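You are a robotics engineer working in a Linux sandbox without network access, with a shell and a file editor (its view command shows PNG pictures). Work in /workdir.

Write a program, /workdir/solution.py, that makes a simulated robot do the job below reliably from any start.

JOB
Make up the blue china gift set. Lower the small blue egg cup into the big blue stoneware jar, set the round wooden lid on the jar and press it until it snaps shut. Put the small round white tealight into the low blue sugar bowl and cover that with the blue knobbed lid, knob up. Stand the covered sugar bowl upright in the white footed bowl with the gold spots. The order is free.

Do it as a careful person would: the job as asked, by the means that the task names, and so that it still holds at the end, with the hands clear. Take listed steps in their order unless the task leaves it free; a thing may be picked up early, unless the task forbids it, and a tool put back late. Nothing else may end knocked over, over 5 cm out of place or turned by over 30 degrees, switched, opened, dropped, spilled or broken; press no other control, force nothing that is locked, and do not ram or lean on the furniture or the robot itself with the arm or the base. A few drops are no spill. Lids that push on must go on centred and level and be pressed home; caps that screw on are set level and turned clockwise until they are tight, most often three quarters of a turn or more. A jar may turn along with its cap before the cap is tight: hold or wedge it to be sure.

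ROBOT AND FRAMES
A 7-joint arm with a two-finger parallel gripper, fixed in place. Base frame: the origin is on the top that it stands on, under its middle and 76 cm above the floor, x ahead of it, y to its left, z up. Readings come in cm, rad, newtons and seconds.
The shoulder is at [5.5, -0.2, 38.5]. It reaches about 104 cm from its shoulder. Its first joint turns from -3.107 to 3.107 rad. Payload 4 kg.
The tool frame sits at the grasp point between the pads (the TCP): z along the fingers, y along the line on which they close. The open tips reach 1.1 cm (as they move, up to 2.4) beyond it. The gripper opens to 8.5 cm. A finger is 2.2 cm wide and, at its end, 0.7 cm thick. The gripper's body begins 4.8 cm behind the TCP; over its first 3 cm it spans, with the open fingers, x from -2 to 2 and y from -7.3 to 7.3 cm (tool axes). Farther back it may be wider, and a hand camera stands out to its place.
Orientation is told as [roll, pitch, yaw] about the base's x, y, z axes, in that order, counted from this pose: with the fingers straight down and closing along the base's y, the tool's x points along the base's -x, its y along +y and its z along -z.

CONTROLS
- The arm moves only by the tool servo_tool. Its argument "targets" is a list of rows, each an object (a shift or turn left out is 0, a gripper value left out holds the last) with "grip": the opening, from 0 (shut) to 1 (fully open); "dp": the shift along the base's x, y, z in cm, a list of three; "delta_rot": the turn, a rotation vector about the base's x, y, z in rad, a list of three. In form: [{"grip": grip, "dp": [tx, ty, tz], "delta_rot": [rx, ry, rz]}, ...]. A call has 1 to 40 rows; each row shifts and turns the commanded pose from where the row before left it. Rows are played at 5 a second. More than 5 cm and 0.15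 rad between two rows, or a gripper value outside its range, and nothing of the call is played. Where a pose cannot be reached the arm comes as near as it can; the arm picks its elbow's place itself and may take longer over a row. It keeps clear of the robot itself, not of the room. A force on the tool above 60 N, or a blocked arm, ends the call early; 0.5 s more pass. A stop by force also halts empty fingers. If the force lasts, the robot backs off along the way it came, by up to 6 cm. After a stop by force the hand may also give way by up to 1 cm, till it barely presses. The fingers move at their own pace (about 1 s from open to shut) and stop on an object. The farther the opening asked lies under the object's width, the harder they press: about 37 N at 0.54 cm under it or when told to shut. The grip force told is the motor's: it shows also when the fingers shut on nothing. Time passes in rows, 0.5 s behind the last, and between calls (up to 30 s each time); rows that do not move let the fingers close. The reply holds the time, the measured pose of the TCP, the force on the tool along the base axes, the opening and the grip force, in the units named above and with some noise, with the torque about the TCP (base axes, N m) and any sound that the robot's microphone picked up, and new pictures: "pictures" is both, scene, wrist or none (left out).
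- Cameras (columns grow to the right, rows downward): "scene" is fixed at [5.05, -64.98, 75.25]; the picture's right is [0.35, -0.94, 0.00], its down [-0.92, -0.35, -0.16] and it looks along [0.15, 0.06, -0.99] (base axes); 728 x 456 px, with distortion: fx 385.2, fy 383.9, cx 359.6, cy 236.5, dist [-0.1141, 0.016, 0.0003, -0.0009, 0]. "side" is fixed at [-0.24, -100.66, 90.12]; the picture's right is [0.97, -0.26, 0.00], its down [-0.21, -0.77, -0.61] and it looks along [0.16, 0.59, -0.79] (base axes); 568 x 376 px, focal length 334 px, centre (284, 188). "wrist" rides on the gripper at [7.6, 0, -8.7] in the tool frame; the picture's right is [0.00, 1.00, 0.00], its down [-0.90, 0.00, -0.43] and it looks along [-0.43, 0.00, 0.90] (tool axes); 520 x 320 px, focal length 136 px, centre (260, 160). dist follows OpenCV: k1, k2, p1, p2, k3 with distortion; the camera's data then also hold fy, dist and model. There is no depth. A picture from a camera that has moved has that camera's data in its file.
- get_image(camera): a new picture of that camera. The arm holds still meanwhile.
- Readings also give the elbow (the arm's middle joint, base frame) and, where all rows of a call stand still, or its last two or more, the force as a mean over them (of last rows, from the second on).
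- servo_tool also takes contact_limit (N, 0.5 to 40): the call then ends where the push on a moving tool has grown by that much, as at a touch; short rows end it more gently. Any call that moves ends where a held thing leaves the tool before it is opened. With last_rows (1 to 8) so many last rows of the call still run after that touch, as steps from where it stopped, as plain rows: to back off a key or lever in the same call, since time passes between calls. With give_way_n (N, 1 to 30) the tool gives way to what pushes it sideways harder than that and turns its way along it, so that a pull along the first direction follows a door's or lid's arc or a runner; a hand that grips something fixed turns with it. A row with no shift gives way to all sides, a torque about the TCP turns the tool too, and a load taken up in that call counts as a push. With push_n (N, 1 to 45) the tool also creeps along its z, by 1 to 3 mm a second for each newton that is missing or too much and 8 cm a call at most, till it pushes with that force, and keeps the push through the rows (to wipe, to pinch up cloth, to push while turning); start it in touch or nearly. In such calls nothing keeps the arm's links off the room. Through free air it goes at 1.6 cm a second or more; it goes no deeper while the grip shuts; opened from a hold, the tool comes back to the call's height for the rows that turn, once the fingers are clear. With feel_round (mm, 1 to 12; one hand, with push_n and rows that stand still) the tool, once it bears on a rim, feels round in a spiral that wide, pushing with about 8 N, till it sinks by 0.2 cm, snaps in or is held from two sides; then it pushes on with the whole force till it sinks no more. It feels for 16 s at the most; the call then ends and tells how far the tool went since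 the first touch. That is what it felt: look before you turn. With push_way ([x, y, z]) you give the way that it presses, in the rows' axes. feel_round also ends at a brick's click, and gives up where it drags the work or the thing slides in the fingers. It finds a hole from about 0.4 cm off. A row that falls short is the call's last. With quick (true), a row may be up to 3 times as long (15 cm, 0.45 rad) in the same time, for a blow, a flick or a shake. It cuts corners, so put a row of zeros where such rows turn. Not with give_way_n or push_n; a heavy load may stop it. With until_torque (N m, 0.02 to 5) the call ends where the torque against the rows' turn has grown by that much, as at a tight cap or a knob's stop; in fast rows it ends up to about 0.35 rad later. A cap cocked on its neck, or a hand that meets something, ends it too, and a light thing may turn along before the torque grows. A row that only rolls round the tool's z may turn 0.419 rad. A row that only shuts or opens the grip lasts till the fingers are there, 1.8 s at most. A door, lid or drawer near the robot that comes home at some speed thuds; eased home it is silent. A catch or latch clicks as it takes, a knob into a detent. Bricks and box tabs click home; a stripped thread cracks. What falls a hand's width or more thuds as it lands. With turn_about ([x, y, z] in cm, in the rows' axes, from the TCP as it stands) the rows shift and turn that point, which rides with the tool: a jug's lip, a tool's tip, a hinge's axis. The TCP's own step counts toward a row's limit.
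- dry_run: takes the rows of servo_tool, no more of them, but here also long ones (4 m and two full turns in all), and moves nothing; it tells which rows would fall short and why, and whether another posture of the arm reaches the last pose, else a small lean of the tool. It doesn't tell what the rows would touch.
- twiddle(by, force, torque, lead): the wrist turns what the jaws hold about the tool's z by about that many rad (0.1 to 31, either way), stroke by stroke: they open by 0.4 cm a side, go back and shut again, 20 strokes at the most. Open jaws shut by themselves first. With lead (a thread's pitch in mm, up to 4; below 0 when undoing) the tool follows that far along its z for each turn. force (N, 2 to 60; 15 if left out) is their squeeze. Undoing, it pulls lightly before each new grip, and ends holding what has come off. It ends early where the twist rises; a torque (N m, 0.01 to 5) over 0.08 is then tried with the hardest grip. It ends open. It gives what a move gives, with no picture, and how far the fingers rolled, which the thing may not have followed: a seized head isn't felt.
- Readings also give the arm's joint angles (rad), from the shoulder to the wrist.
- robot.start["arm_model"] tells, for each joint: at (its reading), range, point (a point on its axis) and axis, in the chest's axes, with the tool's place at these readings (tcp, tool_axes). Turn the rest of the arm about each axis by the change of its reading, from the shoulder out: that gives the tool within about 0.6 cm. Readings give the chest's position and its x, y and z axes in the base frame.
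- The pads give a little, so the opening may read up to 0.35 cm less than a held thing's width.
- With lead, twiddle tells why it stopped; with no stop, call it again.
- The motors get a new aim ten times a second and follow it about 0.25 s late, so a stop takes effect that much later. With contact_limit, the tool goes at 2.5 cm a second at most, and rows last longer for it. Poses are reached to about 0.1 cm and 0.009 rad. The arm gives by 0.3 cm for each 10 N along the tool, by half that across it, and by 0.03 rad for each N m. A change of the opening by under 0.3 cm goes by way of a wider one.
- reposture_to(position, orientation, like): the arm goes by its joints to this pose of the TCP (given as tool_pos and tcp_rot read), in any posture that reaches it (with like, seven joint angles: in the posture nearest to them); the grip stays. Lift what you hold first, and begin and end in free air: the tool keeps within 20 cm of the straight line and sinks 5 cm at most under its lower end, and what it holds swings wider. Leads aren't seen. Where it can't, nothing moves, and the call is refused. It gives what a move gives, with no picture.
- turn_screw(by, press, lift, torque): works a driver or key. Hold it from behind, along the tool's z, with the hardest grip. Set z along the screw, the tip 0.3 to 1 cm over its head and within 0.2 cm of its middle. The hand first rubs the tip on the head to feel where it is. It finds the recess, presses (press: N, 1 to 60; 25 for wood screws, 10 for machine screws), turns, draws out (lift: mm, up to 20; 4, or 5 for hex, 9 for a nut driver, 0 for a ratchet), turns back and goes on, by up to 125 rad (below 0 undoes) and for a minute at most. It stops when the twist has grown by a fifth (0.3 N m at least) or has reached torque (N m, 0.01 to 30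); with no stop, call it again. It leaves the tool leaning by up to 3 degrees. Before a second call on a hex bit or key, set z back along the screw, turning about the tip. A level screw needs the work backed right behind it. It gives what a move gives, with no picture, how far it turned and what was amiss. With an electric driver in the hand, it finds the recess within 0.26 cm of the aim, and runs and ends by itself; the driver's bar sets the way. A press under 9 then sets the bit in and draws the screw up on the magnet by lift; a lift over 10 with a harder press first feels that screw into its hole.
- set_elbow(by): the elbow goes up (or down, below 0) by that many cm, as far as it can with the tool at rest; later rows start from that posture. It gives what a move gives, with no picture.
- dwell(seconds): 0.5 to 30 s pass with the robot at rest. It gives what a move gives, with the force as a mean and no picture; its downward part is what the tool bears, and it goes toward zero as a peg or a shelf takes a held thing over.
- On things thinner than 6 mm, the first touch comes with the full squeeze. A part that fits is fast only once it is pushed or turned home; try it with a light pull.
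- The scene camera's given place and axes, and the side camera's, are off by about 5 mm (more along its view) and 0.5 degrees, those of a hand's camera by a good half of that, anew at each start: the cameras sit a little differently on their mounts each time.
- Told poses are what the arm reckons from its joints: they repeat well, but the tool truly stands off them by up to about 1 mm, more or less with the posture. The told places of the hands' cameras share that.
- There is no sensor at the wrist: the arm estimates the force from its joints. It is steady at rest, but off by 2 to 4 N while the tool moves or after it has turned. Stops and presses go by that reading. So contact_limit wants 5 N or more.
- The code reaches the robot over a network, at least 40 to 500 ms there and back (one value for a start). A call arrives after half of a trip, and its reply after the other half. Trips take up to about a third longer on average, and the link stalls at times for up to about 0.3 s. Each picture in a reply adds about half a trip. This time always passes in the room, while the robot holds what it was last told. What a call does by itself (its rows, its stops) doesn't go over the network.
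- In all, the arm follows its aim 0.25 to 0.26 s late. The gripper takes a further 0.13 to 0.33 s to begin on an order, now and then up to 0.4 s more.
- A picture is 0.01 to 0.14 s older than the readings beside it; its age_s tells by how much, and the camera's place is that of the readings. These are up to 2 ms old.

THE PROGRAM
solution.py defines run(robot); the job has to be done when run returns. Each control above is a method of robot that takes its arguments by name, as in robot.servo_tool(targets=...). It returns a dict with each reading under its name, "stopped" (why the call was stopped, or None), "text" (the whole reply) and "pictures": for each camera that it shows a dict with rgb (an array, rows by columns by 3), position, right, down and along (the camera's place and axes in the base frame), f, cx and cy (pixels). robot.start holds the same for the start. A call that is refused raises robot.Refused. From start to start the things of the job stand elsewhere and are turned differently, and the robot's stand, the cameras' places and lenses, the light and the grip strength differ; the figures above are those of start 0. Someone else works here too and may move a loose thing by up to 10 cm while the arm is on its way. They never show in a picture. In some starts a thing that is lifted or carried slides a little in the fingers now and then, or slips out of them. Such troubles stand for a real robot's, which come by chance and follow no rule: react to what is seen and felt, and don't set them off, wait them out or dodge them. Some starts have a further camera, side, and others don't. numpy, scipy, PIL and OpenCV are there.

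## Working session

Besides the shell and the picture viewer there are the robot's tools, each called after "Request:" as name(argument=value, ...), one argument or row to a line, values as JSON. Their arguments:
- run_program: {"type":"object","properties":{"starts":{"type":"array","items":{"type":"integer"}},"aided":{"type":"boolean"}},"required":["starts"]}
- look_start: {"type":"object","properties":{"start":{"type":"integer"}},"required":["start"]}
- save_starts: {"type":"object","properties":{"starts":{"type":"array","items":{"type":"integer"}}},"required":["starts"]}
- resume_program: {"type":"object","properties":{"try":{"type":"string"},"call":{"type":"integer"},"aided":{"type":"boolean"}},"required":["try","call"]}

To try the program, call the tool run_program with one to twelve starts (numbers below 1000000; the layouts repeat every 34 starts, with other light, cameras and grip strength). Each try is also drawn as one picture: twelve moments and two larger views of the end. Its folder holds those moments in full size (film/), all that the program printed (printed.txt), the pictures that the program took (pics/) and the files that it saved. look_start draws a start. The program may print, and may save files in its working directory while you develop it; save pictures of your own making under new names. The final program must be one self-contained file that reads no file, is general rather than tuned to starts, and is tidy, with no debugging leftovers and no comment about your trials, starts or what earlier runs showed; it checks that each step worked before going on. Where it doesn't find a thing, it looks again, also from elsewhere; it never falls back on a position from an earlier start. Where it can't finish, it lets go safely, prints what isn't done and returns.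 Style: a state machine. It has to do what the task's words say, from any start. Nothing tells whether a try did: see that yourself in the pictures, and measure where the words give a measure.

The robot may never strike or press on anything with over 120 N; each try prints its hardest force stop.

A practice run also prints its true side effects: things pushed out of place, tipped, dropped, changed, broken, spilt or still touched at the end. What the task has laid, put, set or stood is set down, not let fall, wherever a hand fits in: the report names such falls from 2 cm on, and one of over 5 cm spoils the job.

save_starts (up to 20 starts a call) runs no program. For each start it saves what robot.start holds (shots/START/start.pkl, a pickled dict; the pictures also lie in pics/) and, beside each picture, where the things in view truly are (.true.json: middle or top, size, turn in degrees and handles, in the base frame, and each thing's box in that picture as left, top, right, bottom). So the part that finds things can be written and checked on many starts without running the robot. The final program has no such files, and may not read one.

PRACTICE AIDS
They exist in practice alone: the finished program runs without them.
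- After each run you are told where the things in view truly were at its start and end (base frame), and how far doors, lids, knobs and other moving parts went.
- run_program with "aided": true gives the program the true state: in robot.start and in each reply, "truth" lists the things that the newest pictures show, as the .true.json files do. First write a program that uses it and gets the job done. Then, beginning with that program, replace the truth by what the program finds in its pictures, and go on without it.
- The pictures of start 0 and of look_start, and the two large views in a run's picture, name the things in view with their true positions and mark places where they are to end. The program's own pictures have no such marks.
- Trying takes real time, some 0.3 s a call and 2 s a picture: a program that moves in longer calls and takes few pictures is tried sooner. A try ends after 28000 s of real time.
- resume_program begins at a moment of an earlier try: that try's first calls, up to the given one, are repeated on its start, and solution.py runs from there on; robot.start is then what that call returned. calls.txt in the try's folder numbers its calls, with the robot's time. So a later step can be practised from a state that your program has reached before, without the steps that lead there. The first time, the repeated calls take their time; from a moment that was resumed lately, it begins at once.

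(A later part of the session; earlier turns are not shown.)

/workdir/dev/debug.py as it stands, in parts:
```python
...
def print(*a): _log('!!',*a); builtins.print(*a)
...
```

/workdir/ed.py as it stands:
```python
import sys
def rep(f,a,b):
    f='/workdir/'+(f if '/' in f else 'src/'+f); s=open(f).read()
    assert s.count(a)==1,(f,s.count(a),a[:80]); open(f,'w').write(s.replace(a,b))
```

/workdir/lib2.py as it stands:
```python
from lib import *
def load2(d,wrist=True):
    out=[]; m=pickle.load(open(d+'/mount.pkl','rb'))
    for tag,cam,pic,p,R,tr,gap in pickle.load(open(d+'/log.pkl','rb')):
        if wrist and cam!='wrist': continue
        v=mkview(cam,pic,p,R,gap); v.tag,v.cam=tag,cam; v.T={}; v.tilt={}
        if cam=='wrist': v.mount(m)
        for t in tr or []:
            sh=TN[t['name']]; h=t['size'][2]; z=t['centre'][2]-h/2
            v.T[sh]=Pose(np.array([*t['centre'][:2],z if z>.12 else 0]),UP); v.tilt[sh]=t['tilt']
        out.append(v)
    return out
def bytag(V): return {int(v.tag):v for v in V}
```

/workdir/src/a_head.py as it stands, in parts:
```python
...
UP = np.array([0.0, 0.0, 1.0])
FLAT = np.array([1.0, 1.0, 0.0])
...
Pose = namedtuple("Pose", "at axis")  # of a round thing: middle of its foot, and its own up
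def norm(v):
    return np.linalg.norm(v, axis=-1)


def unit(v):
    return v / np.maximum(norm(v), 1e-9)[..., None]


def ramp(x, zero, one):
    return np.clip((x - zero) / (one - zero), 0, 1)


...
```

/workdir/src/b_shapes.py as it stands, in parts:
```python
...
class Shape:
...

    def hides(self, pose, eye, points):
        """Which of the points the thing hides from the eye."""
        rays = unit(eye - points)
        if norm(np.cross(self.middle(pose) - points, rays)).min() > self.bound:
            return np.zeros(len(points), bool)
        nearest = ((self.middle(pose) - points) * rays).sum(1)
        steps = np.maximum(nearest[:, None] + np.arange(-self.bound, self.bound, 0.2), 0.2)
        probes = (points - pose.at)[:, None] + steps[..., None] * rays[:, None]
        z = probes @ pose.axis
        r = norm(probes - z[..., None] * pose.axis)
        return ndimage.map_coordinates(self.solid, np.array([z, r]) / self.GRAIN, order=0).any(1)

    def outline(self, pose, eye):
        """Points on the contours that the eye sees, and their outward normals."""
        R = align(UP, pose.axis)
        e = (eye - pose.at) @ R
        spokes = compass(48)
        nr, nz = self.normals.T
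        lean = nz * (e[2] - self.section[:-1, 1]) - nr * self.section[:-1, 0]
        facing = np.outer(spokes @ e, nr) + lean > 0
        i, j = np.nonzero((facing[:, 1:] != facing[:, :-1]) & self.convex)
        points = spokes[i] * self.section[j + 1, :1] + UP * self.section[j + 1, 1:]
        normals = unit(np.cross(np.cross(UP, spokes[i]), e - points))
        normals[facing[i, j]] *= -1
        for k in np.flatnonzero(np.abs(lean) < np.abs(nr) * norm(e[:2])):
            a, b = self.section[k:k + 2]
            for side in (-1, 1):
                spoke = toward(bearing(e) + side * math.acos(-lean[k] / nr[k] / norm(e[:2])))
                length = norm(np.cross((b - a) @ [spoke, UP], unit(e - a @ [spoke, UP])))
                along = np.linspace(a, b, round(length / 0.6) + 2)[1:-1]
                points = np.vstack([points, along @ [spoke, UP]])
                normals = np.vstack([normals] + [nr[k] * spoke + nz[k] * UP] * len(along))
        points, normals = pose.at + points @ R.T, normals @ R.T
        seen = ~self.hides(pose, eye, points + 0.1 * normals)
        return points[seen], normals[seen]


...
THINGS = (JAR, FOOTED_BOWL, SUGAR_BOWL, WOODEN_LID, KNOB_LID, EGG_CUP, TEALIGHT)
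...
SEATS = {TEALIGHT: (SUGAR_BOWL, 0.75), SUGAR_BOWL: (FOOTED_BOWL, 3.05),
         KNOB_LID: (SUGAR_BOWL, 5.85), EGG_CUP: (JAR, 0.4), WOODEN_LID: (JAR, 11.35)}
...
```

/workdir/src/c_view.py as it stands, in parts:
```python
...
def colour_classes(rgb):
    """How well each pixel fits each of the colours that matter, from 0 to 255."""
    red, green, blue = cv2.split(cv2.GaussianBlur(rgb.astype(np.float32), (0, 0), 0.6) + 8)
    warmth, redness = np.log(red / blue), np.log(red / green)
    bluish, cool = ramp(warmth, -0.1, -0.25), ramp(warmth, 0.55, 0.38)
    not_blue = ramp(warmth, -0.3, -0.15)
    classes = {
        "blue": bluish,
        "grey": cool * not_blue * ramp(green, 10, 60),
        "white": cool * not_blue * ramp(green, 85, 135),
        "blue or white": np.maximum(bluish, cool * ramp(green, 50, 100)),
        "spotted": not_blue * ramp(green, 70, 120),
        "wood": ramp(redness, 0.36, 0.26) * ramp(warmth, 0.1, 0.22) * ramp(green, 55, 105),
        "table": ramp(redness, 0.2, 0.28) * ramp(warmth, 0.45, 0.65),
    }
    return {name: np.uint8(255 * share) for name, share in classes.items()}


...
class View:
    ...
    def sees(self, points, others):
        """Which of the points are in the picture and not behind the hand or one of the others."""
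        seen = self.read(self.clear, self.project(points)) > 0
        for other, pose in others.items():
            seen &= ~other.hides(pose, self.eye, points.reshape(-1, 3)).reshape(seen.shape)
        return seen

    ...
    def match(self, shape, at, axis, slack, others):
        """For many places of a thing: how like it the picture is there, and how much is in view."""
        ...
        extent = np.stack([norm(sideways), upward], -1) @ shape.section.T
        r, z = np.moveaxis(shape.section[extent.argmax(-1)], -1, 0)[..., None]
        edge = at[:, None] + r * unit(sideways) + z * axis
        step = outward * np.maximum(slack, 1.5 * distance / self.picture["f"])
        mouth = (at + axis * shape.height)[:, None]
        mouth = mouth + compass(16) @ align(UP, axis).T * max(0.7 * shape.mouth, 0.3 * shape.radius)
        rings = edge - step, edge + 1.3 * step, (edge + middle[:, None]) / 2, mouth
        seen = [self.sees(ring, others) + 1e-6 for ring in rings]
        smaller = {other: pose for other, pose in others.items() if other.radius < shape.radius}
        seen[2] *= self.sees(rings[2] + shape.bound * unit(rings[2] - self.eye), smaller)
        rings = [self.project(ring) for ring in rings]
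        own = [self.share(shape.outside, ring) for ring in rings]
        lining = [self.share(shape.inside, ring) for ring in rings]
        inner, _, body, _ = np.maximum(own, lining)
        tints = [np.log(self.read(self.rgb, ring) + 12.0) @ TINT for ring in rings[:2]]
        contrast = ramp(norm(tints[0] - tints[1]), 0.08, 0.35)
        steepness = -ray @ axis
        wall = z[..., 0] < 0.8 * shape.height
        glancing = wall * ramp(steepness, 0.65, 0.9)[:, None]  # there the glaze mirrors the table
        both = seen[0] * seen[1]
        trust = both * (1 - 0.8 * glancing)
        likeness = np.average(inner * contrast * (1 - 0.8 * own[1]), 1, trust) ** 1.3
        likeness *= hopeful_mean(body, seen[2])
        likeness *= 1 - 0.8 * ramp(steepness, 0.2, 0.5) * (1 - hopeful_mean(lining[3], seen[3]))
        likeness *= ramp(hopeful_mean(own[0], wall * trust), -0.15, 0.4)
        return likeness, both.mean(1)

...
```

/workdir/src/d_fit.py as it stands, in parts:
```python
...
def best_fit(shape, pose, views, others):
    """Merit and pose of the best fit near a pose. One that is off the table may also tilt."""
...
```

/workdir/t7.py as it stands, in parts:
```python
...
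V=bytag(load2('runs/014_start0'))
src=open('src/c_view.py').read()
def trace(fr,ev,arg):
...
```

View /workdir/v/a.png

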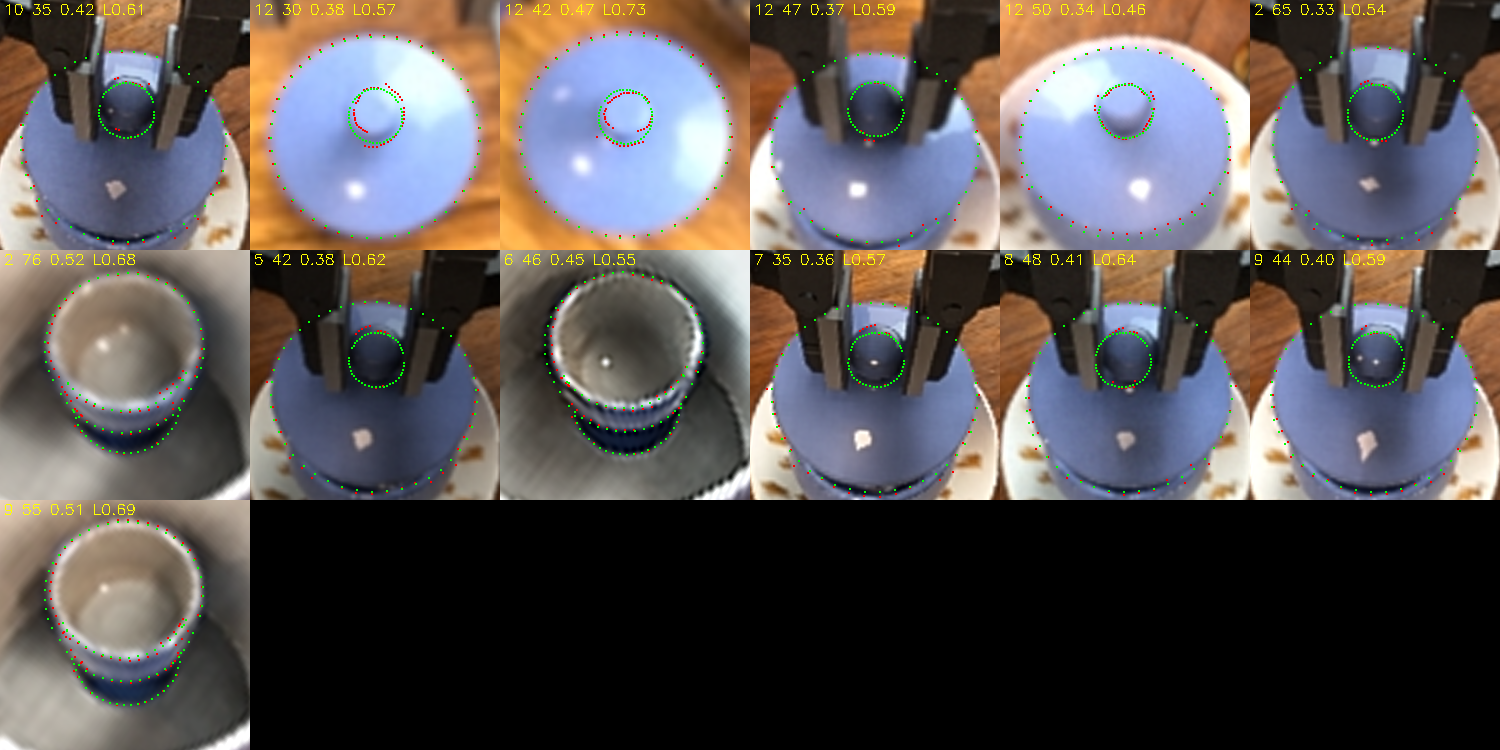

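```bash
cd /workdir && cat > t9.py <<'EOF'
# replays the confirm/missing situations of aided runs: merit and error; and false hypotheses
from lib2 import *
import re,sys,collections
NM={s.name:s for s in THINGS}; S=collections.defaultdict(list)
for d in sorted(sum([glob.glob(a) for a in sys.argv[1:]],[])):
    V=bytag(load2(d)); pics=[]; state=None
    for l in open(d+'/log.txt'):
        m=re.match(r'== (\w+) (.*) cpu',l)
        if m: state,thing=m.groups(); pics=[]
        m=re.match(r'   pic (\d+) wrist',l)
        if m: pics.append(V[int(m.group(1))])
        m=re.match(r'   (confirm|missing) \w+ merit (\S+) view \S+ ([a-z ]+) \[',l)
        if not m: continue
        sh=NM[m.group(3)]; vs=pics[-3:] if state in('CHECK','CENTRE') else pics[-1:]; T=vs[-1].T
        if sh not in T: continue
        o={k:p for k,p in T.items() if k is not sh}
        s,pose=best_fit(sh,Pose(T[sh].at+[.2,-.2,0],UP),vs,o)
        S[state,thing,m.group(1),sh.name,len(pics) if state=='CARRY' else 0].append((s,norm((sh.middle(pose)-sh.middle(T[sh]))[:2])))
        for r,(h,z) in SEATS.items():
            if h is sh and m.group(1)=='confirm' and r in T and norm(T[r].at[:2]-T[h].at[:2])>5:
                S['FALSE',state,thing,r.name,len(vs)].append((best_fit(r,Pose(T[h].at+z*UP,UP),vs,{k:p for k,p in T.items() if k is not r})[0],0))
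for k in sorted(S):
    a=np.array(S[k]); print(k,len(a),'merit %.2f %.2f %.2f'%tuple(np.percentile(a[:,0],[0,50,100])),'err %.2f %.2f'%tuple(np.percentile(a[:,1],[50,100])))
EOF
python - <<'EOF'
from ed import rep
rep('b_shapes.py','''        i, j = np.nonzero((facing[:, 1:] != facing[:, :-1]) & self.convex)
''','''        spaced = (np.arange(48)[:, None] % 3 == 0) | (self.section[1:-1, 0] > 1.5)
        i, j = np.nonzero((facing[:, 1:] != facing[:, :-1]) & self.convex & spaced)
''')
rep('b_shapes.py','''    def hides(self''','''    def clearance(self, pose, points):
        """About how far the points are from the thing, counting the room under its rim."""
        middle, surface = self.middle(pose), self.surface(pose)
        surface = surface[surface[:, 2].argsort()]
        girth = np.maximum.accumulate(norm((surface - middle) * FLAT))
        aside = norm((points - middle) * FLAT) - np.interp(points[..., 2] + 1.5, surface[:, 2], girth)
        return np.maximum(aside, points[..., 2] - surface[-1, 2])

    def hides(self''')
rep('c_view.py','''    bluish, cool = ramp(warmth, -0.1, -0.25), ramp(warmth, 0.55, 0.38)
''','''    glare = 0.8 * ramp(blue, 250, 260) * ramp(warmth, 0, -0.06)
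    bluish, cool = np.maximum(ramp(warmth, -0.1, -0.25), glare), ramp(warmth, 0.55, 0.38)
''')
rep('c_view.py','''        smaller = {other: pose for other, pose in others.items() if other.radius < shape.radius}
        seen[2] *= self.sees(rings[2] + shape.bound * unit(rings[2] - self.eye), smaller)
''','''        smaller = {other: pose for other, pose in others.items() if other.radius < shape.radius}
        alike = {other: pose for other, pose in others.items() if other.outside == shape.outside}
        seen[2] *= self.sees(rings[2] + shape.bound * unit(rings[2] - self.eye), smaller)
        blending = ~self.sees(rings[1] + 15 * unit(rings[1] - self.eye), alike)
''')
rep('c_view.py','''        trust = both * (1 - 0.8 * glancing)
''','''        trust = both * (1 - 0.8 * glancing) * (1 - 0.9 * blending)
''')
EOF
time python t9.py 'runs/018_*'
```

```text
('CARRY', 'egg cup', 'confirm', 'jar', 1) 10 merit 0.51 0.74 1.01 err 0.10 0.15
('CARRY', 'egg cup', 'missing', 'jar', 2) 10 merit 0.56 0.67 0.78 err 0.11 0.15
('CARRY', 'knobbed lid', 'confirm', 'footed bowl', 1) 10 merit 0.78 0.94 0.98 err 0.10 0.17
('CARRY', 'knobbed lid', 'confirm', 'knobbed lid', 2) 10 merit 0.45 0.58 0.63 err 0.18 0.29
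('CARRY', 'knobbed lid', 'missing', 'footed bowl', 2) 10 merit 0.57 0.67 0.78 err 0.12 0.23
('CARRY', 'knobbed lid', 'missing', 'sugar bowl', 1) 10 merit 0.49 0.64 0.77 err 0.08 0.28
('CARRY', 'sugar bowl', 'confirm', 'footed bowl', 1) 10 merit 0.50 0.81 0.87 err 0.08 0.22
('CARRY', 'sugar bowl', 'confirm', 'sugar bowl', 2) 10 merit 0.53 0.65 0.85 err 0.10 0.14
('CARRY', 'sugar bowl', 'missing', 'footed bowl', 2) 10 merit 0.48 0.78 0.89 err 0.09 0.21
('CARRY', 'tealight', 'confirm', 'footed bowl', 1) 1 merit 0.91 0.91 0.91 err 0.08 0.08
('CARRY', 'tealight', 'confirm', 'sugar bowl', 1) 9 merit 0.62 0.70 0.78 err 0.09 0.14
('CARRY', 'tealight', 'missing', 'footed bowl', 2) 1 merit 0.77 0.77 0.77 err 0.10 0.10
('CARRY', 'tealight', 'missing', 'sugar bowl', 1) 1 merit 0.79 0.79 0.79 err 0.17 0.17
('CARRY', 'tealight', 'missing', 'sugar bowl', 2) 9 merit 0.46 0.65 0.68 err 0.14 0.16
('CENTRE', 'wooden lid', 'confirm', 'wooden lid', 0) 20 merit 0.56 0.85 0.98 err 0.10 0.17
('CENTRE', 'wooden lid', 'missing', 'wooden lid', 0) 10 merit 0.55 0.70 0.82 err 0.10 0.15
('CHECK', 'egg cup', 'confirm', 'egg cup', 0) 9 merit 0.45 0.52 0.65 err 0.34 0.60
('CHECK', 'egg cup', 'confirm', 'jar', 0) 9 merit 0.68 0.83 0.89 err 0.11 0.15
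('CHECK', 'knobbed lid', 'confirm', 'knobbed lid', 0) 10 merit 0.67 0.71 0.75 err 0.11 0.21
('CHECK', 'sugar bowl', 'confirm', 'footed bowl', 0) 10 merit 0.65 0.86 0.96 err 0.13 0.17
('CHECK', 'sugar bowl', 'confirm', 'sugar bowl', 0) 10 merit 0.67 0.73 0.78 err 0.13 0.18
('CHECK', 'sugar bowl', 'confirm', 'tealight', 0) 9 merit 0.96 1.04 1.11 err 0.12 0.15
('CHECK', 'tealight', 'confirm', 'sugar bowl', 0) 10 merit 0.69 0.80 0.88 err 0.13 0.19
('CHECK', 'tealight', 'confirm', 'tealight', 0) 10 merit 0.52 0.67 1.13 err 0.10 0.16
('CHECK', 'wooden lid', 'confirm', 'wooden lid', 0) 10 merit 0.78 0.89 0.96 err 0.10 0.15
('FALSE', 'CARRY', 'egg cup', 'egg cup', 1) 10 merit 0.09 0.14 0.21 err 0.00 0.00
('FALSE', 'CARRY', 'egg cup', 'wooden lid', 1) 10 merit 0.00 0.00 0.01 err 0.00 0.00
('FALSE', 'CARRY', 'sugar bowl', 'knobbed lid', 1) 10 merit 0.36 0.42 0.53 err 0.00 0.00
('FALSE', 'CARRY', 'sugar bowl', 'sugar bowl', 1) 10 merit 0.06 0.09 0.15 err 0.00 0.00
('FALSE', 'CARRY', 'sugar bowl', 'tealight', 1) 1 merit 0.00 0.00 0.00 err 0.00 0.00
('FALSE', 'CARRY', 'tealight', 'knobbed lid', 1) 9 merit 0.44 0.64 0.89 err 0.00 0.00
('FALSE', 'CARRY', 'tealight', 'tealight', 1) 9 merit 0.00 0.00 0.00 err 0.00 0.00
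('FALSE', 'CHECK', 'egg cup', 'wooden lid', 3) 9 merit 0.00 0.00 0.01 err 0.00 0.00
('FALSE', 'CHECK', 'sugar bowl', 'knobbed lid', 3) 10 merit 0.26 0.35 0.60 err 0.00 0.00
('FALSE', 'CHECK', 'sugar bowl', 'tealight', 3) 1 merit 0.00 0.00 0.00 err 0.00 0.00
('FALSE', 'CHECK', 'tealight', 'knobbed lid', 3) 10 merit 0.29 0.37 0.41 err 0.00 0.00
('FALSE', 'GRASP', 'sugar bowl', 'knobbed lid', 1) 22 merit 0.34 0.43 0.62 err 0.00 0.00
('FALSE', 'GRASP', 'sugar bowl', 'tealight', 1) 2 merit 0.00 0.00 0.00 err 0.00 0.00
('GRASP', 'egg cup', 'confirm', 'egg cup', 0) 10 merit 0.65 0.69 0.74 err 0.11 0.17
('GRASP', 'knobbed lid', 'confirm', 'knobbed lid', 0) 25 merit 0.72 0.85 0.97 err 0.11 0.16
('GRASP', 'sugar bowl', 'confirm', 'sugar bowl', 0) 22 merit 0.60 0.76 0.88 err 0.10 0.21
('GRASP', 'tealight', 'confirm', 'tealight', 0) 14 merit 0.00 1.04 1.06 err 0.12 0.28
('LAY', 'wooden lid', 'missing', 'jar', 0) 20 merit 0.59 0.74 0.83 err 0.14 0.47
('PINCH', 'wooden lid', 'missing', 'wooden lid', 0) 10 merit 0.35 0.59 0.69 err 0.09 0.22
('PRESS', 'wooden lid', 'missing', 'wooden lid', 0) 10 merit 0.63 0.80 1.01 err 0.11 0.26
('SLIDE', 'wooden lid', 'confirm', 'wooden lid', 0) 21 merit 0.76 0.97 1.06 err 0.11 0.17
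('SLIDE', 'wooden lid', 'missing', 'wooden lid', 0) 11 merit 0.19 0.67 1.04 err 0.09 0.52
real	1m9.348s
user	1m8.850s
sys	0m0.233s
```

```bash
cd /workdir && wc -l src/*.py && cat src/a_head.py src/b_shapes.py
```

```text
   85 src/a_head.py
  122 src/b_shapes.py
  182 src/c_view.py
   98 src/d_fit.py
  241 src/e_room.py
  177 src/f_arm.py
  775 src/g_job.py
 1680 total
"""Makes up the blue china gift set.

The things are found by fitting models of their shapes to the camera pictures.
A state machine (class Job) then picks the next step from what it sees, does
it, and looks whether it worked. Lengths are in cm, angles in rad.
"""
import math
from collections import Counter, namedtuple
from enum import Enum, auto
from itertools import cycle, product

import cv2
import numpy as np
from scipy import ndimage, sparse
from scipy.sparse.csgraph import dijkstra
from scipy.spatial.transform import Rotation, Slerp

# ---------------------------------------------------------------- geometry

UP = np.array([0.0, 0.0, 1.0])
FLAT = np.array([1.0, 1.0, 0.0])
TOOL_DOWN = np.diag([-1.0, 1.0, -1.0])

Pose = namedtuple("Pose", "at axis")  # of a round thing: middle of its foot, and its own up


def norm(v):
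    return np.linalg.norm(v, axis=-1)


def unit(v):
    return v / np.maximum(norm(v), 1e-9)[..., None]


def ramp(x, zero, one):
    return np.clip((x - zero) / (one - zero), 0, 1)


def wrap(angle):
    return (angle + math.pi) % math.tau - math.pi


def bearing(v):
    return math.atan2(v[1], v[0])


def toward(angle):
    return np.stack([np.cos(angle), np.sin(angle), np.zeros_like(angle)], -1)


def compass(count):
    return toward(np.arange(count) * math.tau / count)


def between(a, b):
    return math.atan2(norm(np.cross(a, b)), a @ b)


def turn(vector):
    return cv2.Rodrigues(np.asarray(vector, float))[0]


def rotvec(R):
    return Rotation.from_matrix(R).as_rotvec()


def align(a, b):
    """The least turn that takes direction a to direction b."""
    axis = np.cross(a, b)
    if norm(axis) < 1e-6:
        axis = np.cross(a, np.eye(3)[np.argmin(np.abs(a))])
    return turn(unit(axis) * between(a, b))


def frame(z, x):
    """Tool axes with the given z, and x as near to the given one as can be."""
    z = unit(z)
    x = unit(x - z * (x @ z))
    return np.column_stack([x, np.cross(z, x), z])


def tip_reach(gap):
    """How far the fingertips stand beyond the TCP at this opening."""
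    return math.sqrt(5.75 ** 2 - (gap / 2 - 0.565) ** 2) - 3.3


# ---------------------------------------------------------------- the things

class Shape:
    """A round thing, given by its section: (radius, height) from the foot round to the top."""

    GRAIN = 0.04

    def __init__(self, name, outside, inside, section):
        self.name, self.outside, self.inside = name, outside, inside
        self.section = np.array(section, float)
        self.radius, self.height = self.section.max(0)
        self.mouth = self.section[self.section[:, 1] > self.height - 0.3, 0].min()
        self.waist = (self.section[0, 1] + self.height) / 2
        self.bound = norm(self.section - [0, self.waist]).max()
        way = unit(np.diff(self.section, axis=0))
        self.normals = way[:, ::-1] * [1, -1]
        self.convex = (self.normals[:-1] * way[1:]).sum(1) < 0
        cells = np.rint(self.section / self.GRAIN).astype(np.int32)
        self.solid = cv2.fillPoly(np.zeros(cells.max(0)[::-1] + 2, np.uint8), [cells], 1)

    def middle(self, pose):
        return pose.at + pose.axis * self.waist

    def top(self, pose):
        return pose.at + pose.axis * self.height

    def surface(self, pose):
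        spokes = compass(24) @ align(UP, pose.axis).T
        return np.vstack([pose.at + r * spokes + z * pose.axis for r, z in self.section])

    def column(self, pose):
        """Middle, radius and top of the upright cylinder that holds the thing."""
        middle, points = self.middle(pose), self.surface(pose)
        return middle, norm((points - middle) * FLAT).max(), points[:, 2].max()

    def clearance(self, pose, points):
        """About how far the points are from the thing, counting the room under its rim."""
        middle, surface = self.middle(pose), self.surface(pose)
        surface = surface[surface[:, 2].argsort()]
        girth = np.maximum.accumulate(norm((surface - middle) * FLAT))
        aside = norm((points - middle) * FLAT) - np.interp(points[..., 2] + 1.5, surface[:, 2], girth)
        return np.maximum(aside, points[..., 2] - surface[-1, 2])

    def hides(self, pose, eye, points):
        """Which of the points the thing hides from the eye."""
        rays = unit(eye - points)
        if norm(np.cross(self.middle(pose) - points, rays)).min() > self.bound:
            return np.zeros(len(points), bool)
        nearest = ((self.middle(pose) - points) * rays).sum(1)
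        steps = np.maximum(nearest[:, None] + np.arange(-self.bound, self.bound, 0.2), 0.2)
        probes = (points - pose.at)[:, None] + steps[..., None] * rays[:, None]
        z = probes @ pose.axis
        r = norm(probes - z[..., None] * pose.axis)
        return ndimage.map_coordinates(self.solid, np.array([z, r]) / self.GRAIN, order=0).any(1)

    def outline(self, pose, eye):
        """Points on the contours that the eye sees, and their outward normals."""
        R = align(UP, pose.axis)
        e = (eye - pose.at) @ R
        spokes = compass(48)
        nr, nz = self.normals.T
        lean = nz * (e[2] - self.section[:-1, 1]) - nr * self.section[:-1, 0]
        facing = np.outer(spokes @ e, nr) + lean > 0
        spaced = (np.arange(48)[:, None] % 3 == 0) | (self.section[1:-1, 0] > 1.5)
        i, j = np.nonzero((facing[:, 1:] != facing[:, :-1]) & self.convex & spaced)
        points = spokes[i] * self.section[j + 1, :1] + UP * self.section[j + 1, 1:]
        normals = unit(np.cross(np.cross(UP, spokes[i]), e - points))
        normals[facing[i, j]] *= -1
        for k in np.flatnonzero(np.abs(lean) < np.abs(nr) * norm(e[:2])):
            a, b = self.section[k:k + 2]
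            for side in (-1, 1):
                spoke = toward(bearing(e) + side * math.acos(-lean[k] / nr[k] / norm(e[:2])))
                length = norm(np.cross((b - a) @ [spoke, UP], unit(e - a @ [spoke, UP])))
                along = np.linspace(a, b, round(length / 0.6) + 2)[1:-1]
                points = np.vstack([points, along @ [spoke, UP]])
                normals = np.vstack([normals] + [nr[k] * spoke + nz[k] * UP] * len(along))
        points, normals = pose.at + points @ R.T, normals @ R.T
        seen = ~self.hides(pose, eye, points + 0.1 * normals)
        return points[seen], normals[seen]


EGG_CUP = Shape("egg cup", "blue", "grey", [
    (0, 0), (2.08, 0), (2.07, 0.28), (1.0, 1.2), (1.0, 2.0), (1.9, 2.9), (2.35, 4.2), (2.51, 6.1),
    (2.4, 6.2), (2.22, 6.17), (2.14, 6.1), (2.0, 4.2), (1.4, 3.2), (0, 2.8)])
JAR = Shape("jar", "blue", "grey", [
    (0, 0), (5.25, 0), (5.54, 0.33), (5.54, 12.03), (5.42, 12.24), (5.14, 12.17), (4.98, 11.98),
    (4.95, 0.4), (0, 0.4)])
WOODEN_LID = Shape("wooden lid", "wood", "wood", [
    (0, 0), (4.8, 0), (4.8, 0.85), (5.7, 0.9), (5.72, 2.53), (5.59, 2.68), (0, 2.7)])
# The tealight's tin mirrors what is round it, so only its white top is modelled.
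TEALIGHT = Shape("tealight", "white", "white", [(0, 1.42), (1.88, 1.42), (1.88, 1.5), (0, 1.5)])
SUGAR_BOWL = Shape("sugar bowl", "blue", "blue or white", [
    (0, 0), (2.79, 0), (2.8, 0.6), (3.63, 1.28), (4.3, 2.5), (4.46, 3.6), (4.26, 4.8), (3.9, 6.0),
    (3.94, 6.38), (3.81, 6.53), (3.56, 6.5), (3.48, 6.3), (3.9, 4.8), (4.0, 3.6), (3.4, 1.6),
    (2.3, 0.75), (0, 0.75)])
KNOB_LID = Shape("knobbed lid", "blue", "blue", [
    (0, 0), (3.22, 0), (3.2, 0.65), (3.81, 0.64), (3.92, 0.87), (3.8, 1.04), (2.2, 1.7), (0.6, 2.0),
    (0.6, 2.3), (0.93, 2.84), (0.85, 3.32), (0.54, 3.58), (0, 3.6)])
FOOTED_BOWL = Shape("footed bowl", "white", "spotted", [
    (0, 0), (2.8, 0), (2.0, 1.8), (3.8, 2.9), (5.5, 4.7), (6.6, 6.58), (6.43, 6.8), (6.22, 6.73),
    (5.1, 4.8), (3.5, 3.4), (0, 2.5)])
THINGS = (JAR, FOOTED_BOWL, SUGAR_BOWL, WOODEN_LID, KNOB_LID, EGG_CUP, TEALIGHT)

# Where each thing belongs: its holder, and the height of its foot over the holder's.
SEATS = {TEALIGHT: (SUGAR_BOWL, 0.75), SUGAR_BOWL: (FOOTED_BOWL, 3.05),
         KNOB_LID: (SUGAR_BOWL, 5.85), EGG_CUP: (JAR, 0.4), WOODEN_LID: (JAR, 11.35)}
COVERS = {TEALIGHT: KNOB_LID, EGG_CUP: WOODEN_LID}

# A grip closes on a point (offset from the thing's axis, height over its foot) that lies depth
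# behind the fingertips. Then the openings: on the thing, to come up to it, and to let it go.
Grip = namedtuple("Grip", "offset height depth width wide loose")
GRIPS = {TEALIGHT: Grip(0, 1.0, 0.6, 3.8, 5.2, 4.25),
         SUGAR_BOWL: Grip(3.72, 5.8, 0.9, 0.65, 2.8, 2.2),
         KNOB_LID: Grip(0, 2.95, 0.8, 1.95, 3.4, 2.8),
         EGG_CUP: Grip(2.15, 5.4, 0.85, 0.65, 2.0, 1.3)}
# Grips across a thing that has fallen over, to stand it up again.
RIGHTING_GRIPS = {TEALIGHT: [Grip(0, 0.75, 0.8, 3.8, 5.5, 5.0)],
                  SUGAR_BOWL: [Grip(0, 6.6, 0.7, 7.8, 8.5, 8.5), Grip(0, 0.2, 0.6, 5.6, 8.0, 8.0)],
                  KNOB_LID: [Grip(0, 0.87, 0.6, 7.8, 8.5, 8.5)],
                  EGG_CUP: [Grip(0, 4.6, 1.0, 4.8, 7.0, 6.0), Grip(0, 0.2, 0.8, 4.2, 6.0, 6.0)]}
```

```bash
cd /workdir && cat src/c_view.py src/d_fit.py
```

```text
# ---------------------------------------------------------------- pictures

TINT = np.array([[1, 0, -1], [1, -1, 0], [0, 0.7, 0]]).T  # RGB to two hues and a brightness


def hand_hulls(gap):
    """Convex parts, in tool axes, that cover the gripper as its own camera sees it."""
    t, g = tip_reach(gap), gap / 2
    finger = [(1.1, g, t), (1.1, g + 0.75, t), (0.8, g + 1.4, t - 1.2), (1.1, g, t - 3.8),
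              (1.1, g + 1.4, t - 3.8)]
    links = [(1.9, g, t - 3.9), (1.4, g + 3, t - 4.4), (1.4, 6.9, t - 8.6 - 0.15 * g),
             (1.4, 6.9, t - 11), (1.9, 0, -6.5), (1.9, 0, -10)]
    palm = [(2, 0, -4.8), (2, 1.5, -4.8), (3.8, 0, -9), (3, 3, -9)]
    return [np.vstack([np.multiply(part, [front, side, 1]) for front in (-1, 1)])
            for part in (finger, links, palm) for side in (-1, 1)]


def colour_classes(rgb):
    """How well each pixel fits each of the colours that matter, from 0 to 255."""
    red, green, blue = cv2.split(cv2.GaussianBlur(rgb.astype(np.float32), (0, 0), 0.6) + 8)
    warmth, redness = np.log(red / blue), np.log(red / green)
    glare = 0.8 * ramp(blue, 250, 260) * ramp(warmth, 0, -0.06)
    bluish, cool = np.maximum(ramp(warmth, -0.1, -0.25), glare), ramp(warmth, 0.55, 0.38)
    not_blue = ramp(warmth, -0.3, -0.15)
    classes = {
        "blue": bluish,
        "grey": cool * not_blue * ramp(green, 10, 60),
        "white": cool * not_blue * ramp(green, 85, 135),
        "blue or white": np.maximum(bluish, cool * ramp(green, 50, 100)),
        "spotted": not_blue * ramp(green, 70, 120),
        "wood": ramp(redness, 0.36, 0.26) * ramp(warmth, 0.1, 0.22) * ramp(green, 55, 105),
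        "table": ramp(redness, 0.2, 0.28) * ramp(warmth, 0.45, 0.65),
    }
    return {name: np.uint8(255 * share) for name, share in classes.items()}


def hopeful_mean(shares, weights):
    """Weighted means of rows of shares; near 1 where there is nothing to go by."""
    return ((shares * weights).sum(1) + 0.4) / (weights.sum(1) + 0.4)


class View:
    """One picture with its camera. A wrist picture also has the pose of the tool."""

    def __init__(self, picture, tool=None):
        self.picture, self.tool = picture, tool
        self.rgb = np.ascontiguousarray(picture["rgb"])
        self.classes = colour_classes(self.rgb)
        self.clear = np.pad(np.ones(np.subtract(self.rgb.shape[:2], 4), np.uint8), 2)
        self.mount(np.zeros(6))

    def mount(self, error):
        """Corrects the told place of the camera by a shift and a turn in tool axes."""
        R = np.eye(3) if self.tool is None else self.tool[1]
        told = np.column_stack([self.picture[k] for k in ("right", "down", "along")])
        self.eye = self.picture["position"] + R @ error[:3]
        self.axes = turn(R @ error[3:]) @ told

    def project(self, points):
        x, y, z = np.moveaxis((points - self.eye) @ self.axes, -1, 0)
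        x, y = x / np.maximum(z, 0.01), y / np.maximum(z, 0.01)
        lens = self.picture
        if lens.get("dist") is not None:
            k1, k2, p1, p2, k3 = lens["dist"]
            rr = np.minimum(x * x + y * y, 2.5)
            gain = 1 + k1 * rr + k2 * rr ** 2 + k3 * rr ** 3 + np.clip(2 * (p1 * y + p2 * x), -0.1, 0.1)
            x, y = x * gain + p2 * rr, y * gain + p1 * rr
        u, v = lens["cx"] + lens["f"] * x, lens["cy"] + lens.get("fy", lens["f"]) * y
        return np.clip(np.stack([u, v], -1) - 0.5, -9999, 9999).astype(np.float32)

    def read(self, image, pixels):
        return cv2.remap(image, pixels, None, cv2.INTER_LINEAR)

    def share(self, colour, pixels):
        return self.read(self.classes[colour], pixels) / 255

    def cover(self, points, margin=3):
        """Marks what lies behind a convex body as not seen."""
        hull = cv2.convexHull(np.rint(self.project(points)).astype(np.int32))
        cv2.fillConvexPoly(self.clear, hull, 0)
        cv2.polylines(self.clear, [hull], True, 0, 2 * margin)

    def bare_table(self):
        """The pixels that show the table's top: its colour, and no rougher than its grain."""
        square = np.ones((3, 3), np.uint8)
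        shade = np.log(cv2.GaussianBlur(self.rgb[..., 1].astype(np.float32), (0, 0), 0.7) + 25)
        brown = cv2.erode(np.float32(self.classes["table"] > 60) * self.clear, square)
        core = cv2.erode(brown, square)
        if not core.any():
            return np.uint8(core)
        steps = cv2.morphologyEx(shade, cv2.MORPH_GRADIENT, square) * core
        rough = cv2.blur(steps, (9, 9)) / (cv2.blur(core, (9, 9)) + 1e-6)
        bare = np.uint8(brown * (rough < 2 * np.percentile(rough[core > 0], 40)))
        bare = cv2.morphologyEx(bare, cv2.MORPH_OPEN, square, iterations=2)
        _, patches, sizes, _ = cv2.connectedComponentsWithStats(bare)
        return bare * (sizes[:, cv2.CC_STAT_AREA] > 300)[patches]

    def sees(self, points, others):
        """Which of the points are in the picture and not behind the hand or one of the others."""
        seen = self.read(self.clear, self.project(points)) > 0
        for other, pose in others.items():
            seen &= ~other.hides(pose, self.eye, points.reshape(-1, 3)).reshape(seen.shape)
        return seen

    def vote(self, shape, middles):
        """For places of a thing's middle: above 0 where its colour shows, below where another does."""
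        pixels = np.rint(self.project(middles)).astype(int)
        u, v = np.clip(pixels, 0, np.subtract(self.clear.shape[::-1], 1)).T
        share = np.maximum(self.classes[shape.outside][v, u], self.classes[shape.inside][v, u]) / 255
        return (share - 0.4) * self.clear[v, u] / norm(middles - self.eye)

    def match(self, shape, at, axis, slack, others):
        """For many places of a thing: how like it the picture is there, and how much is in view."""
        middle = at + axis * shape.waist
        distance = norm(middle - self.eye)[:, None, None]
        ray = unit(middle - self.eye)
        across = unit(np.cross(ray, [0.6, 0.8, 0.01]))
        spokes = compass(16)[:, :2] @ np.stack([across, np.cross(ray, across)], 1)
        outward = unit(spokes - ray[:, None] * shape.radius / distance)
        upward = outward @ axis
        sideways = outward - upward[..., None] * axis
        extent = np.stack([norm(sideways), upward], -1) @ shape.section.T
        r, z = np.moveaxis(shape.section[extent.argmax(-1)], -1, 0)[..., None]
        edge = at[:, None] + r * unit(sideways) + z * axis
        step = outward * np.maximum(slack, 1.5 * distance / self.picture["f"])
        mouth = (at + axis * shape.height)[:, None]
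        mouth = mouth + compass(16) @ align(UP, axis).T * max(0.7 * shape.mouth, 0.3 * shape.radius)
        rings = edge - step, edge + 1.3 * step, (edge + middle[:, None]) / 2, mouth
        seen = [self.sees(ring, others) + 1e-6 for ring in rings]
        smaller = {other: pose for other, pose in others.items() if other.radius < shape.radius}
        alike = {other: pose for other, pose in others.items() if other.outside == shape.outside}
        seen[2] *= self.sees(rings[2] + shape.bound * unit(rings[2] - self.eye), smaller)
        blending = ~self.sees(rings[1] + 15 * unit(rings[1] - self.eye), alike)
        rings = [self.project(ring) for ring in rings]
        own = [self.share(shape.outside, ring) for ring in rings]
        lining = [self.share(shape.inside, ring) for ring in rings]
        inner, _, body, _ = np.maximum(own, lining)
        tints = [np.log(self.read(self.rgb, ring) + 12.0) @ TINT for ring in rings[:2]]
        contrast = ramp(norm(tints[0] - tints[1]), 0.08, 0.35)
        steepness = -ray @ axis
        wall = z[..., 0] < 0.8 * shape.height
        glancing = wall * ramp(steepness, 0.65, 0.9)[:, None]  # there the glaze mirrors the table
        both = seen[0] * seen[1]
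        trust = both * (1 - 0.8 * glancing) * (1 - 0.9 * blending)
        likeness = np.average(inner * contrast * (1 - 0.8 * own[1]), 1, trust) ** 1.3
        likeness *= hopeful_mean(body, seen[2])
        likeness *= 1 - 0.8 * ramp(steepness, 0.2, 0.5) * (1 - hopeful_mean(lining[3], seen[3]))
        likeness *= ramp(hopeful_mean(own[0], wall * trust), -0.15, 0.4)
        return likeness, both.mean(1)

    def edges(self, points, normals, width, others):
        """Seeks edges within width of the points of a contour.

        Gives the points that have one, their normals scaled to pixels per cm,
        and how many pixels outside of them the edge lies."""
        seen = self.sees((points + 0.2 * normals)[None], others)[0]
        if not seen.any():
            return points[seen], normals[seen], np.zeros(0)
        points, normals = points[seen], normals[seen]
        pixels = self.project(points)
        along = unit(self.project(points + 0.1 * np.cross(normals, unit(points - self.eye))) - pixels)
        across = along[:, ::-1] * [1, -1]
        scale = ((self.project(points + 0.1 * normals) - pixels) * across).sum(1, keepdims=True) * 10
        across, scale = across * np.sign(scale), np.abs(scale)
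        span = np.clip(width * scale, 1.5, 20)
        offsets = np.arange(-int(4 * span.max()) - 6, int(4 * span.max()) + 7) / 3
        probes = pixels[:, None] + offsets[:, None] * across[:, None]
        colours = np.mean([self.read(self.rgb, np.float32(probes + shift * along[:, None]))
                           for shift in (-1, 0, 1)], 0)
        slope = norm(ndimage.gaussian_filter1d(colours @ TINT, 2.0, axis=1, order=1))
        before, here, after = slope[:, :-2], slope[:, 1:-1], slope[:, 2:]
        merit = here * (here > before) * (here >= after) * np.exp(-(offsets[1:-1] / span) ** 4)
        best = np.arange(len(points)), merit.argmax(1)
        bend = np.maximum(2 * here - before - after, 1e-6)
        found = (offsets[1:-1] + (after - before) / bend / 6)[best]
        sharp = merit[best] > 0.6
        return points[sharp], (normals * scale)[sharp], found[sharp]

    def contours(self, shape, pose, width, others):
        return self.edges(*shape.outline(pose, self.eye), width, others)


def robust_step(J, miss, moved, spread):
    """Least squares that disregards outliers; each unknown is held to 0 within its spread."""
    step = np.zeros(J.shape[1])
    for tolerance in (4, 2, 1, 0.7, 0.5, 0.5):
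        weight = 1 / (1 + ((miss - J @ step) / tolerance) ** 2 / 2) ** 2
        step = np.linalg.solve(J.T * weight @ J + np.diag(spread ** -2.0),
                               J.T * weight @ miss - moved / spread ** 2)
    return step


STANDING = np.array([3, 3, 1e-3, 1e-4, 1e-4, 1e-4])  # leeway of a fit: shifts and turns
LOOSE = np.array([1, 1, 0.4, 0.15, 0.15, 0.15])


def fit(shape, pose, views, others, leeway=STANDING, width=1.0):
    """Draws a pose onto the edges in the views."""
    moved = np.zeros(7)
    leeway = np.append(leeway, 1.5 if shape.outside == "white" else 0.05)  # glare swells white things
    for shrink in (1, 0.7, 0.5, 0.3, 0.2):
        found = [view.contours(shape, pose, width * shrink, others) for view in views]
        points, normals, miss = map(np.concatenate, zip(*found))
        middle = shape.middle(pose)
        J = np.column_stack([normals, np.cross(points - middle, normals), np.ones(len(miss))])
        step = robust_step(J, miss, moved, leeway)
        moved += step
        axis = turn(step[3:6]) @ pose.axis
        pose = Pose(middle + step[:3] - axis * shape.waist, axis)
    return pose


def calibrate(views, poses):
    """The mounting error of the wrist camera that makes its views of the things agree."""
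    spread = np.array([0.4] * 3 + [0.007] * 3 + [3] * 2 * len(poses))
    moved = np.zeros(len(spread))
    for width in (1.0, 0.7, 0.5, 0.3, 0.3):
        now = {shape: Pose(pose.at + [*shift, 0], pose.axis)
               for (shape, pose), shift in zip(poses.items(), moved[6:].reshape(-1, 2))}
        blocks, misses = [], []
        for view in views:
            view.mount(moved[:6])
            for k, (shape, pose) in enumerate(now.items()):
                points, normals, miss = view.contours(shape, pose, width, now)
                J = np.zeros((len(miss), len(spread)))
                J[:, :3] = -normals @ view.tool[1]
                J[:, 3:6] = -np.cross(points - view.eye, normals) @ view.tool[1]
                J[:, 6 + 2 * k:8 + 2 * k] = normals[:, :2]
                blocks.append(J)
                misses.append(miss)
        moved += robust_step(np.vstack(blocks), np.concatenate(misses), moved, spread)
    return moved[:6]


def coarse_match(shape, at, axis, views, others):
    """How like the thing the views are at each of many places, from 0 to 1."""
    total, weight = np.zeros(len(at)), np.full(len(at), 0.2)
    for view in views:
        likeness, seen = np.hstack([view.match(shape, part, axis, 0.8, others)
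                                    for part in np.array_split(at, len(at) // 4000 + 1)])
        total += ramp(seen, 0.3, 0.9) * likeness
        weight += ramp(seen, 0.3, 0.9)
    return total / weight


def merit(shape, pose, views, others):
    """How well colours and edges of the views bear out the pose: about 1 at best."""
    total, weight = 0, 0.15
    for view in views:
        (likeness,), (seen,) = view.match(shape, pose.at[None], pose.axis, 0.35, others)
        if seen > 0.25:
            _, normals, miss = view.contours(shape, pose, 0.5, others)
            swell = np.clip(np.median(np.append(miss, 0)), 0, 0.8 if shape.outside == "white" else 0.2)
            support = np.exp(-(miss - swell) ** 2 / (0.4 + 0.01 * norm(normals) ** 2)).sum() / (len(miss) + 2)
            total += ramp(seen, 0.25, 0.8) * likeness * max(support - 0.1, 0) / 0.7
            weight += ramp(seen, 0.25, 0.8)
    return total / weight


def best_fit(shape, pose, views, others):
    """Merit and pose of the best fit near a pose. One that is off the table may also tilt."""
    if abs(pose.at[2]) < 0.01 and pose.axis[2] > 0.9999:
        fits = [Pose(fit(shape, pose, views, others).at * FLAT, UP)]
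    else:
        shifts = np.vstack([np.zeros(3), np.eye(3), -np.eye(3)]) * 0.6
        fits = [fit(shape, Pose(pose.at + shift, pose.axis), views, others, LOOSE, 0.7)
                for shift in shifts]
    return max(((merit(shape, found, views, others), found) for found in fits), key=lambda f: f[0])


def peaks(at, scores, count):
    """The best few places that lie apart from one another."""
    scores = scores.copy()
    while count and scores.max(initial=0) > 0.1:
        best = scores.argmax()
        yield best
        scores[norm(at - at[best]) < 3] = 0
        count -= 1
```

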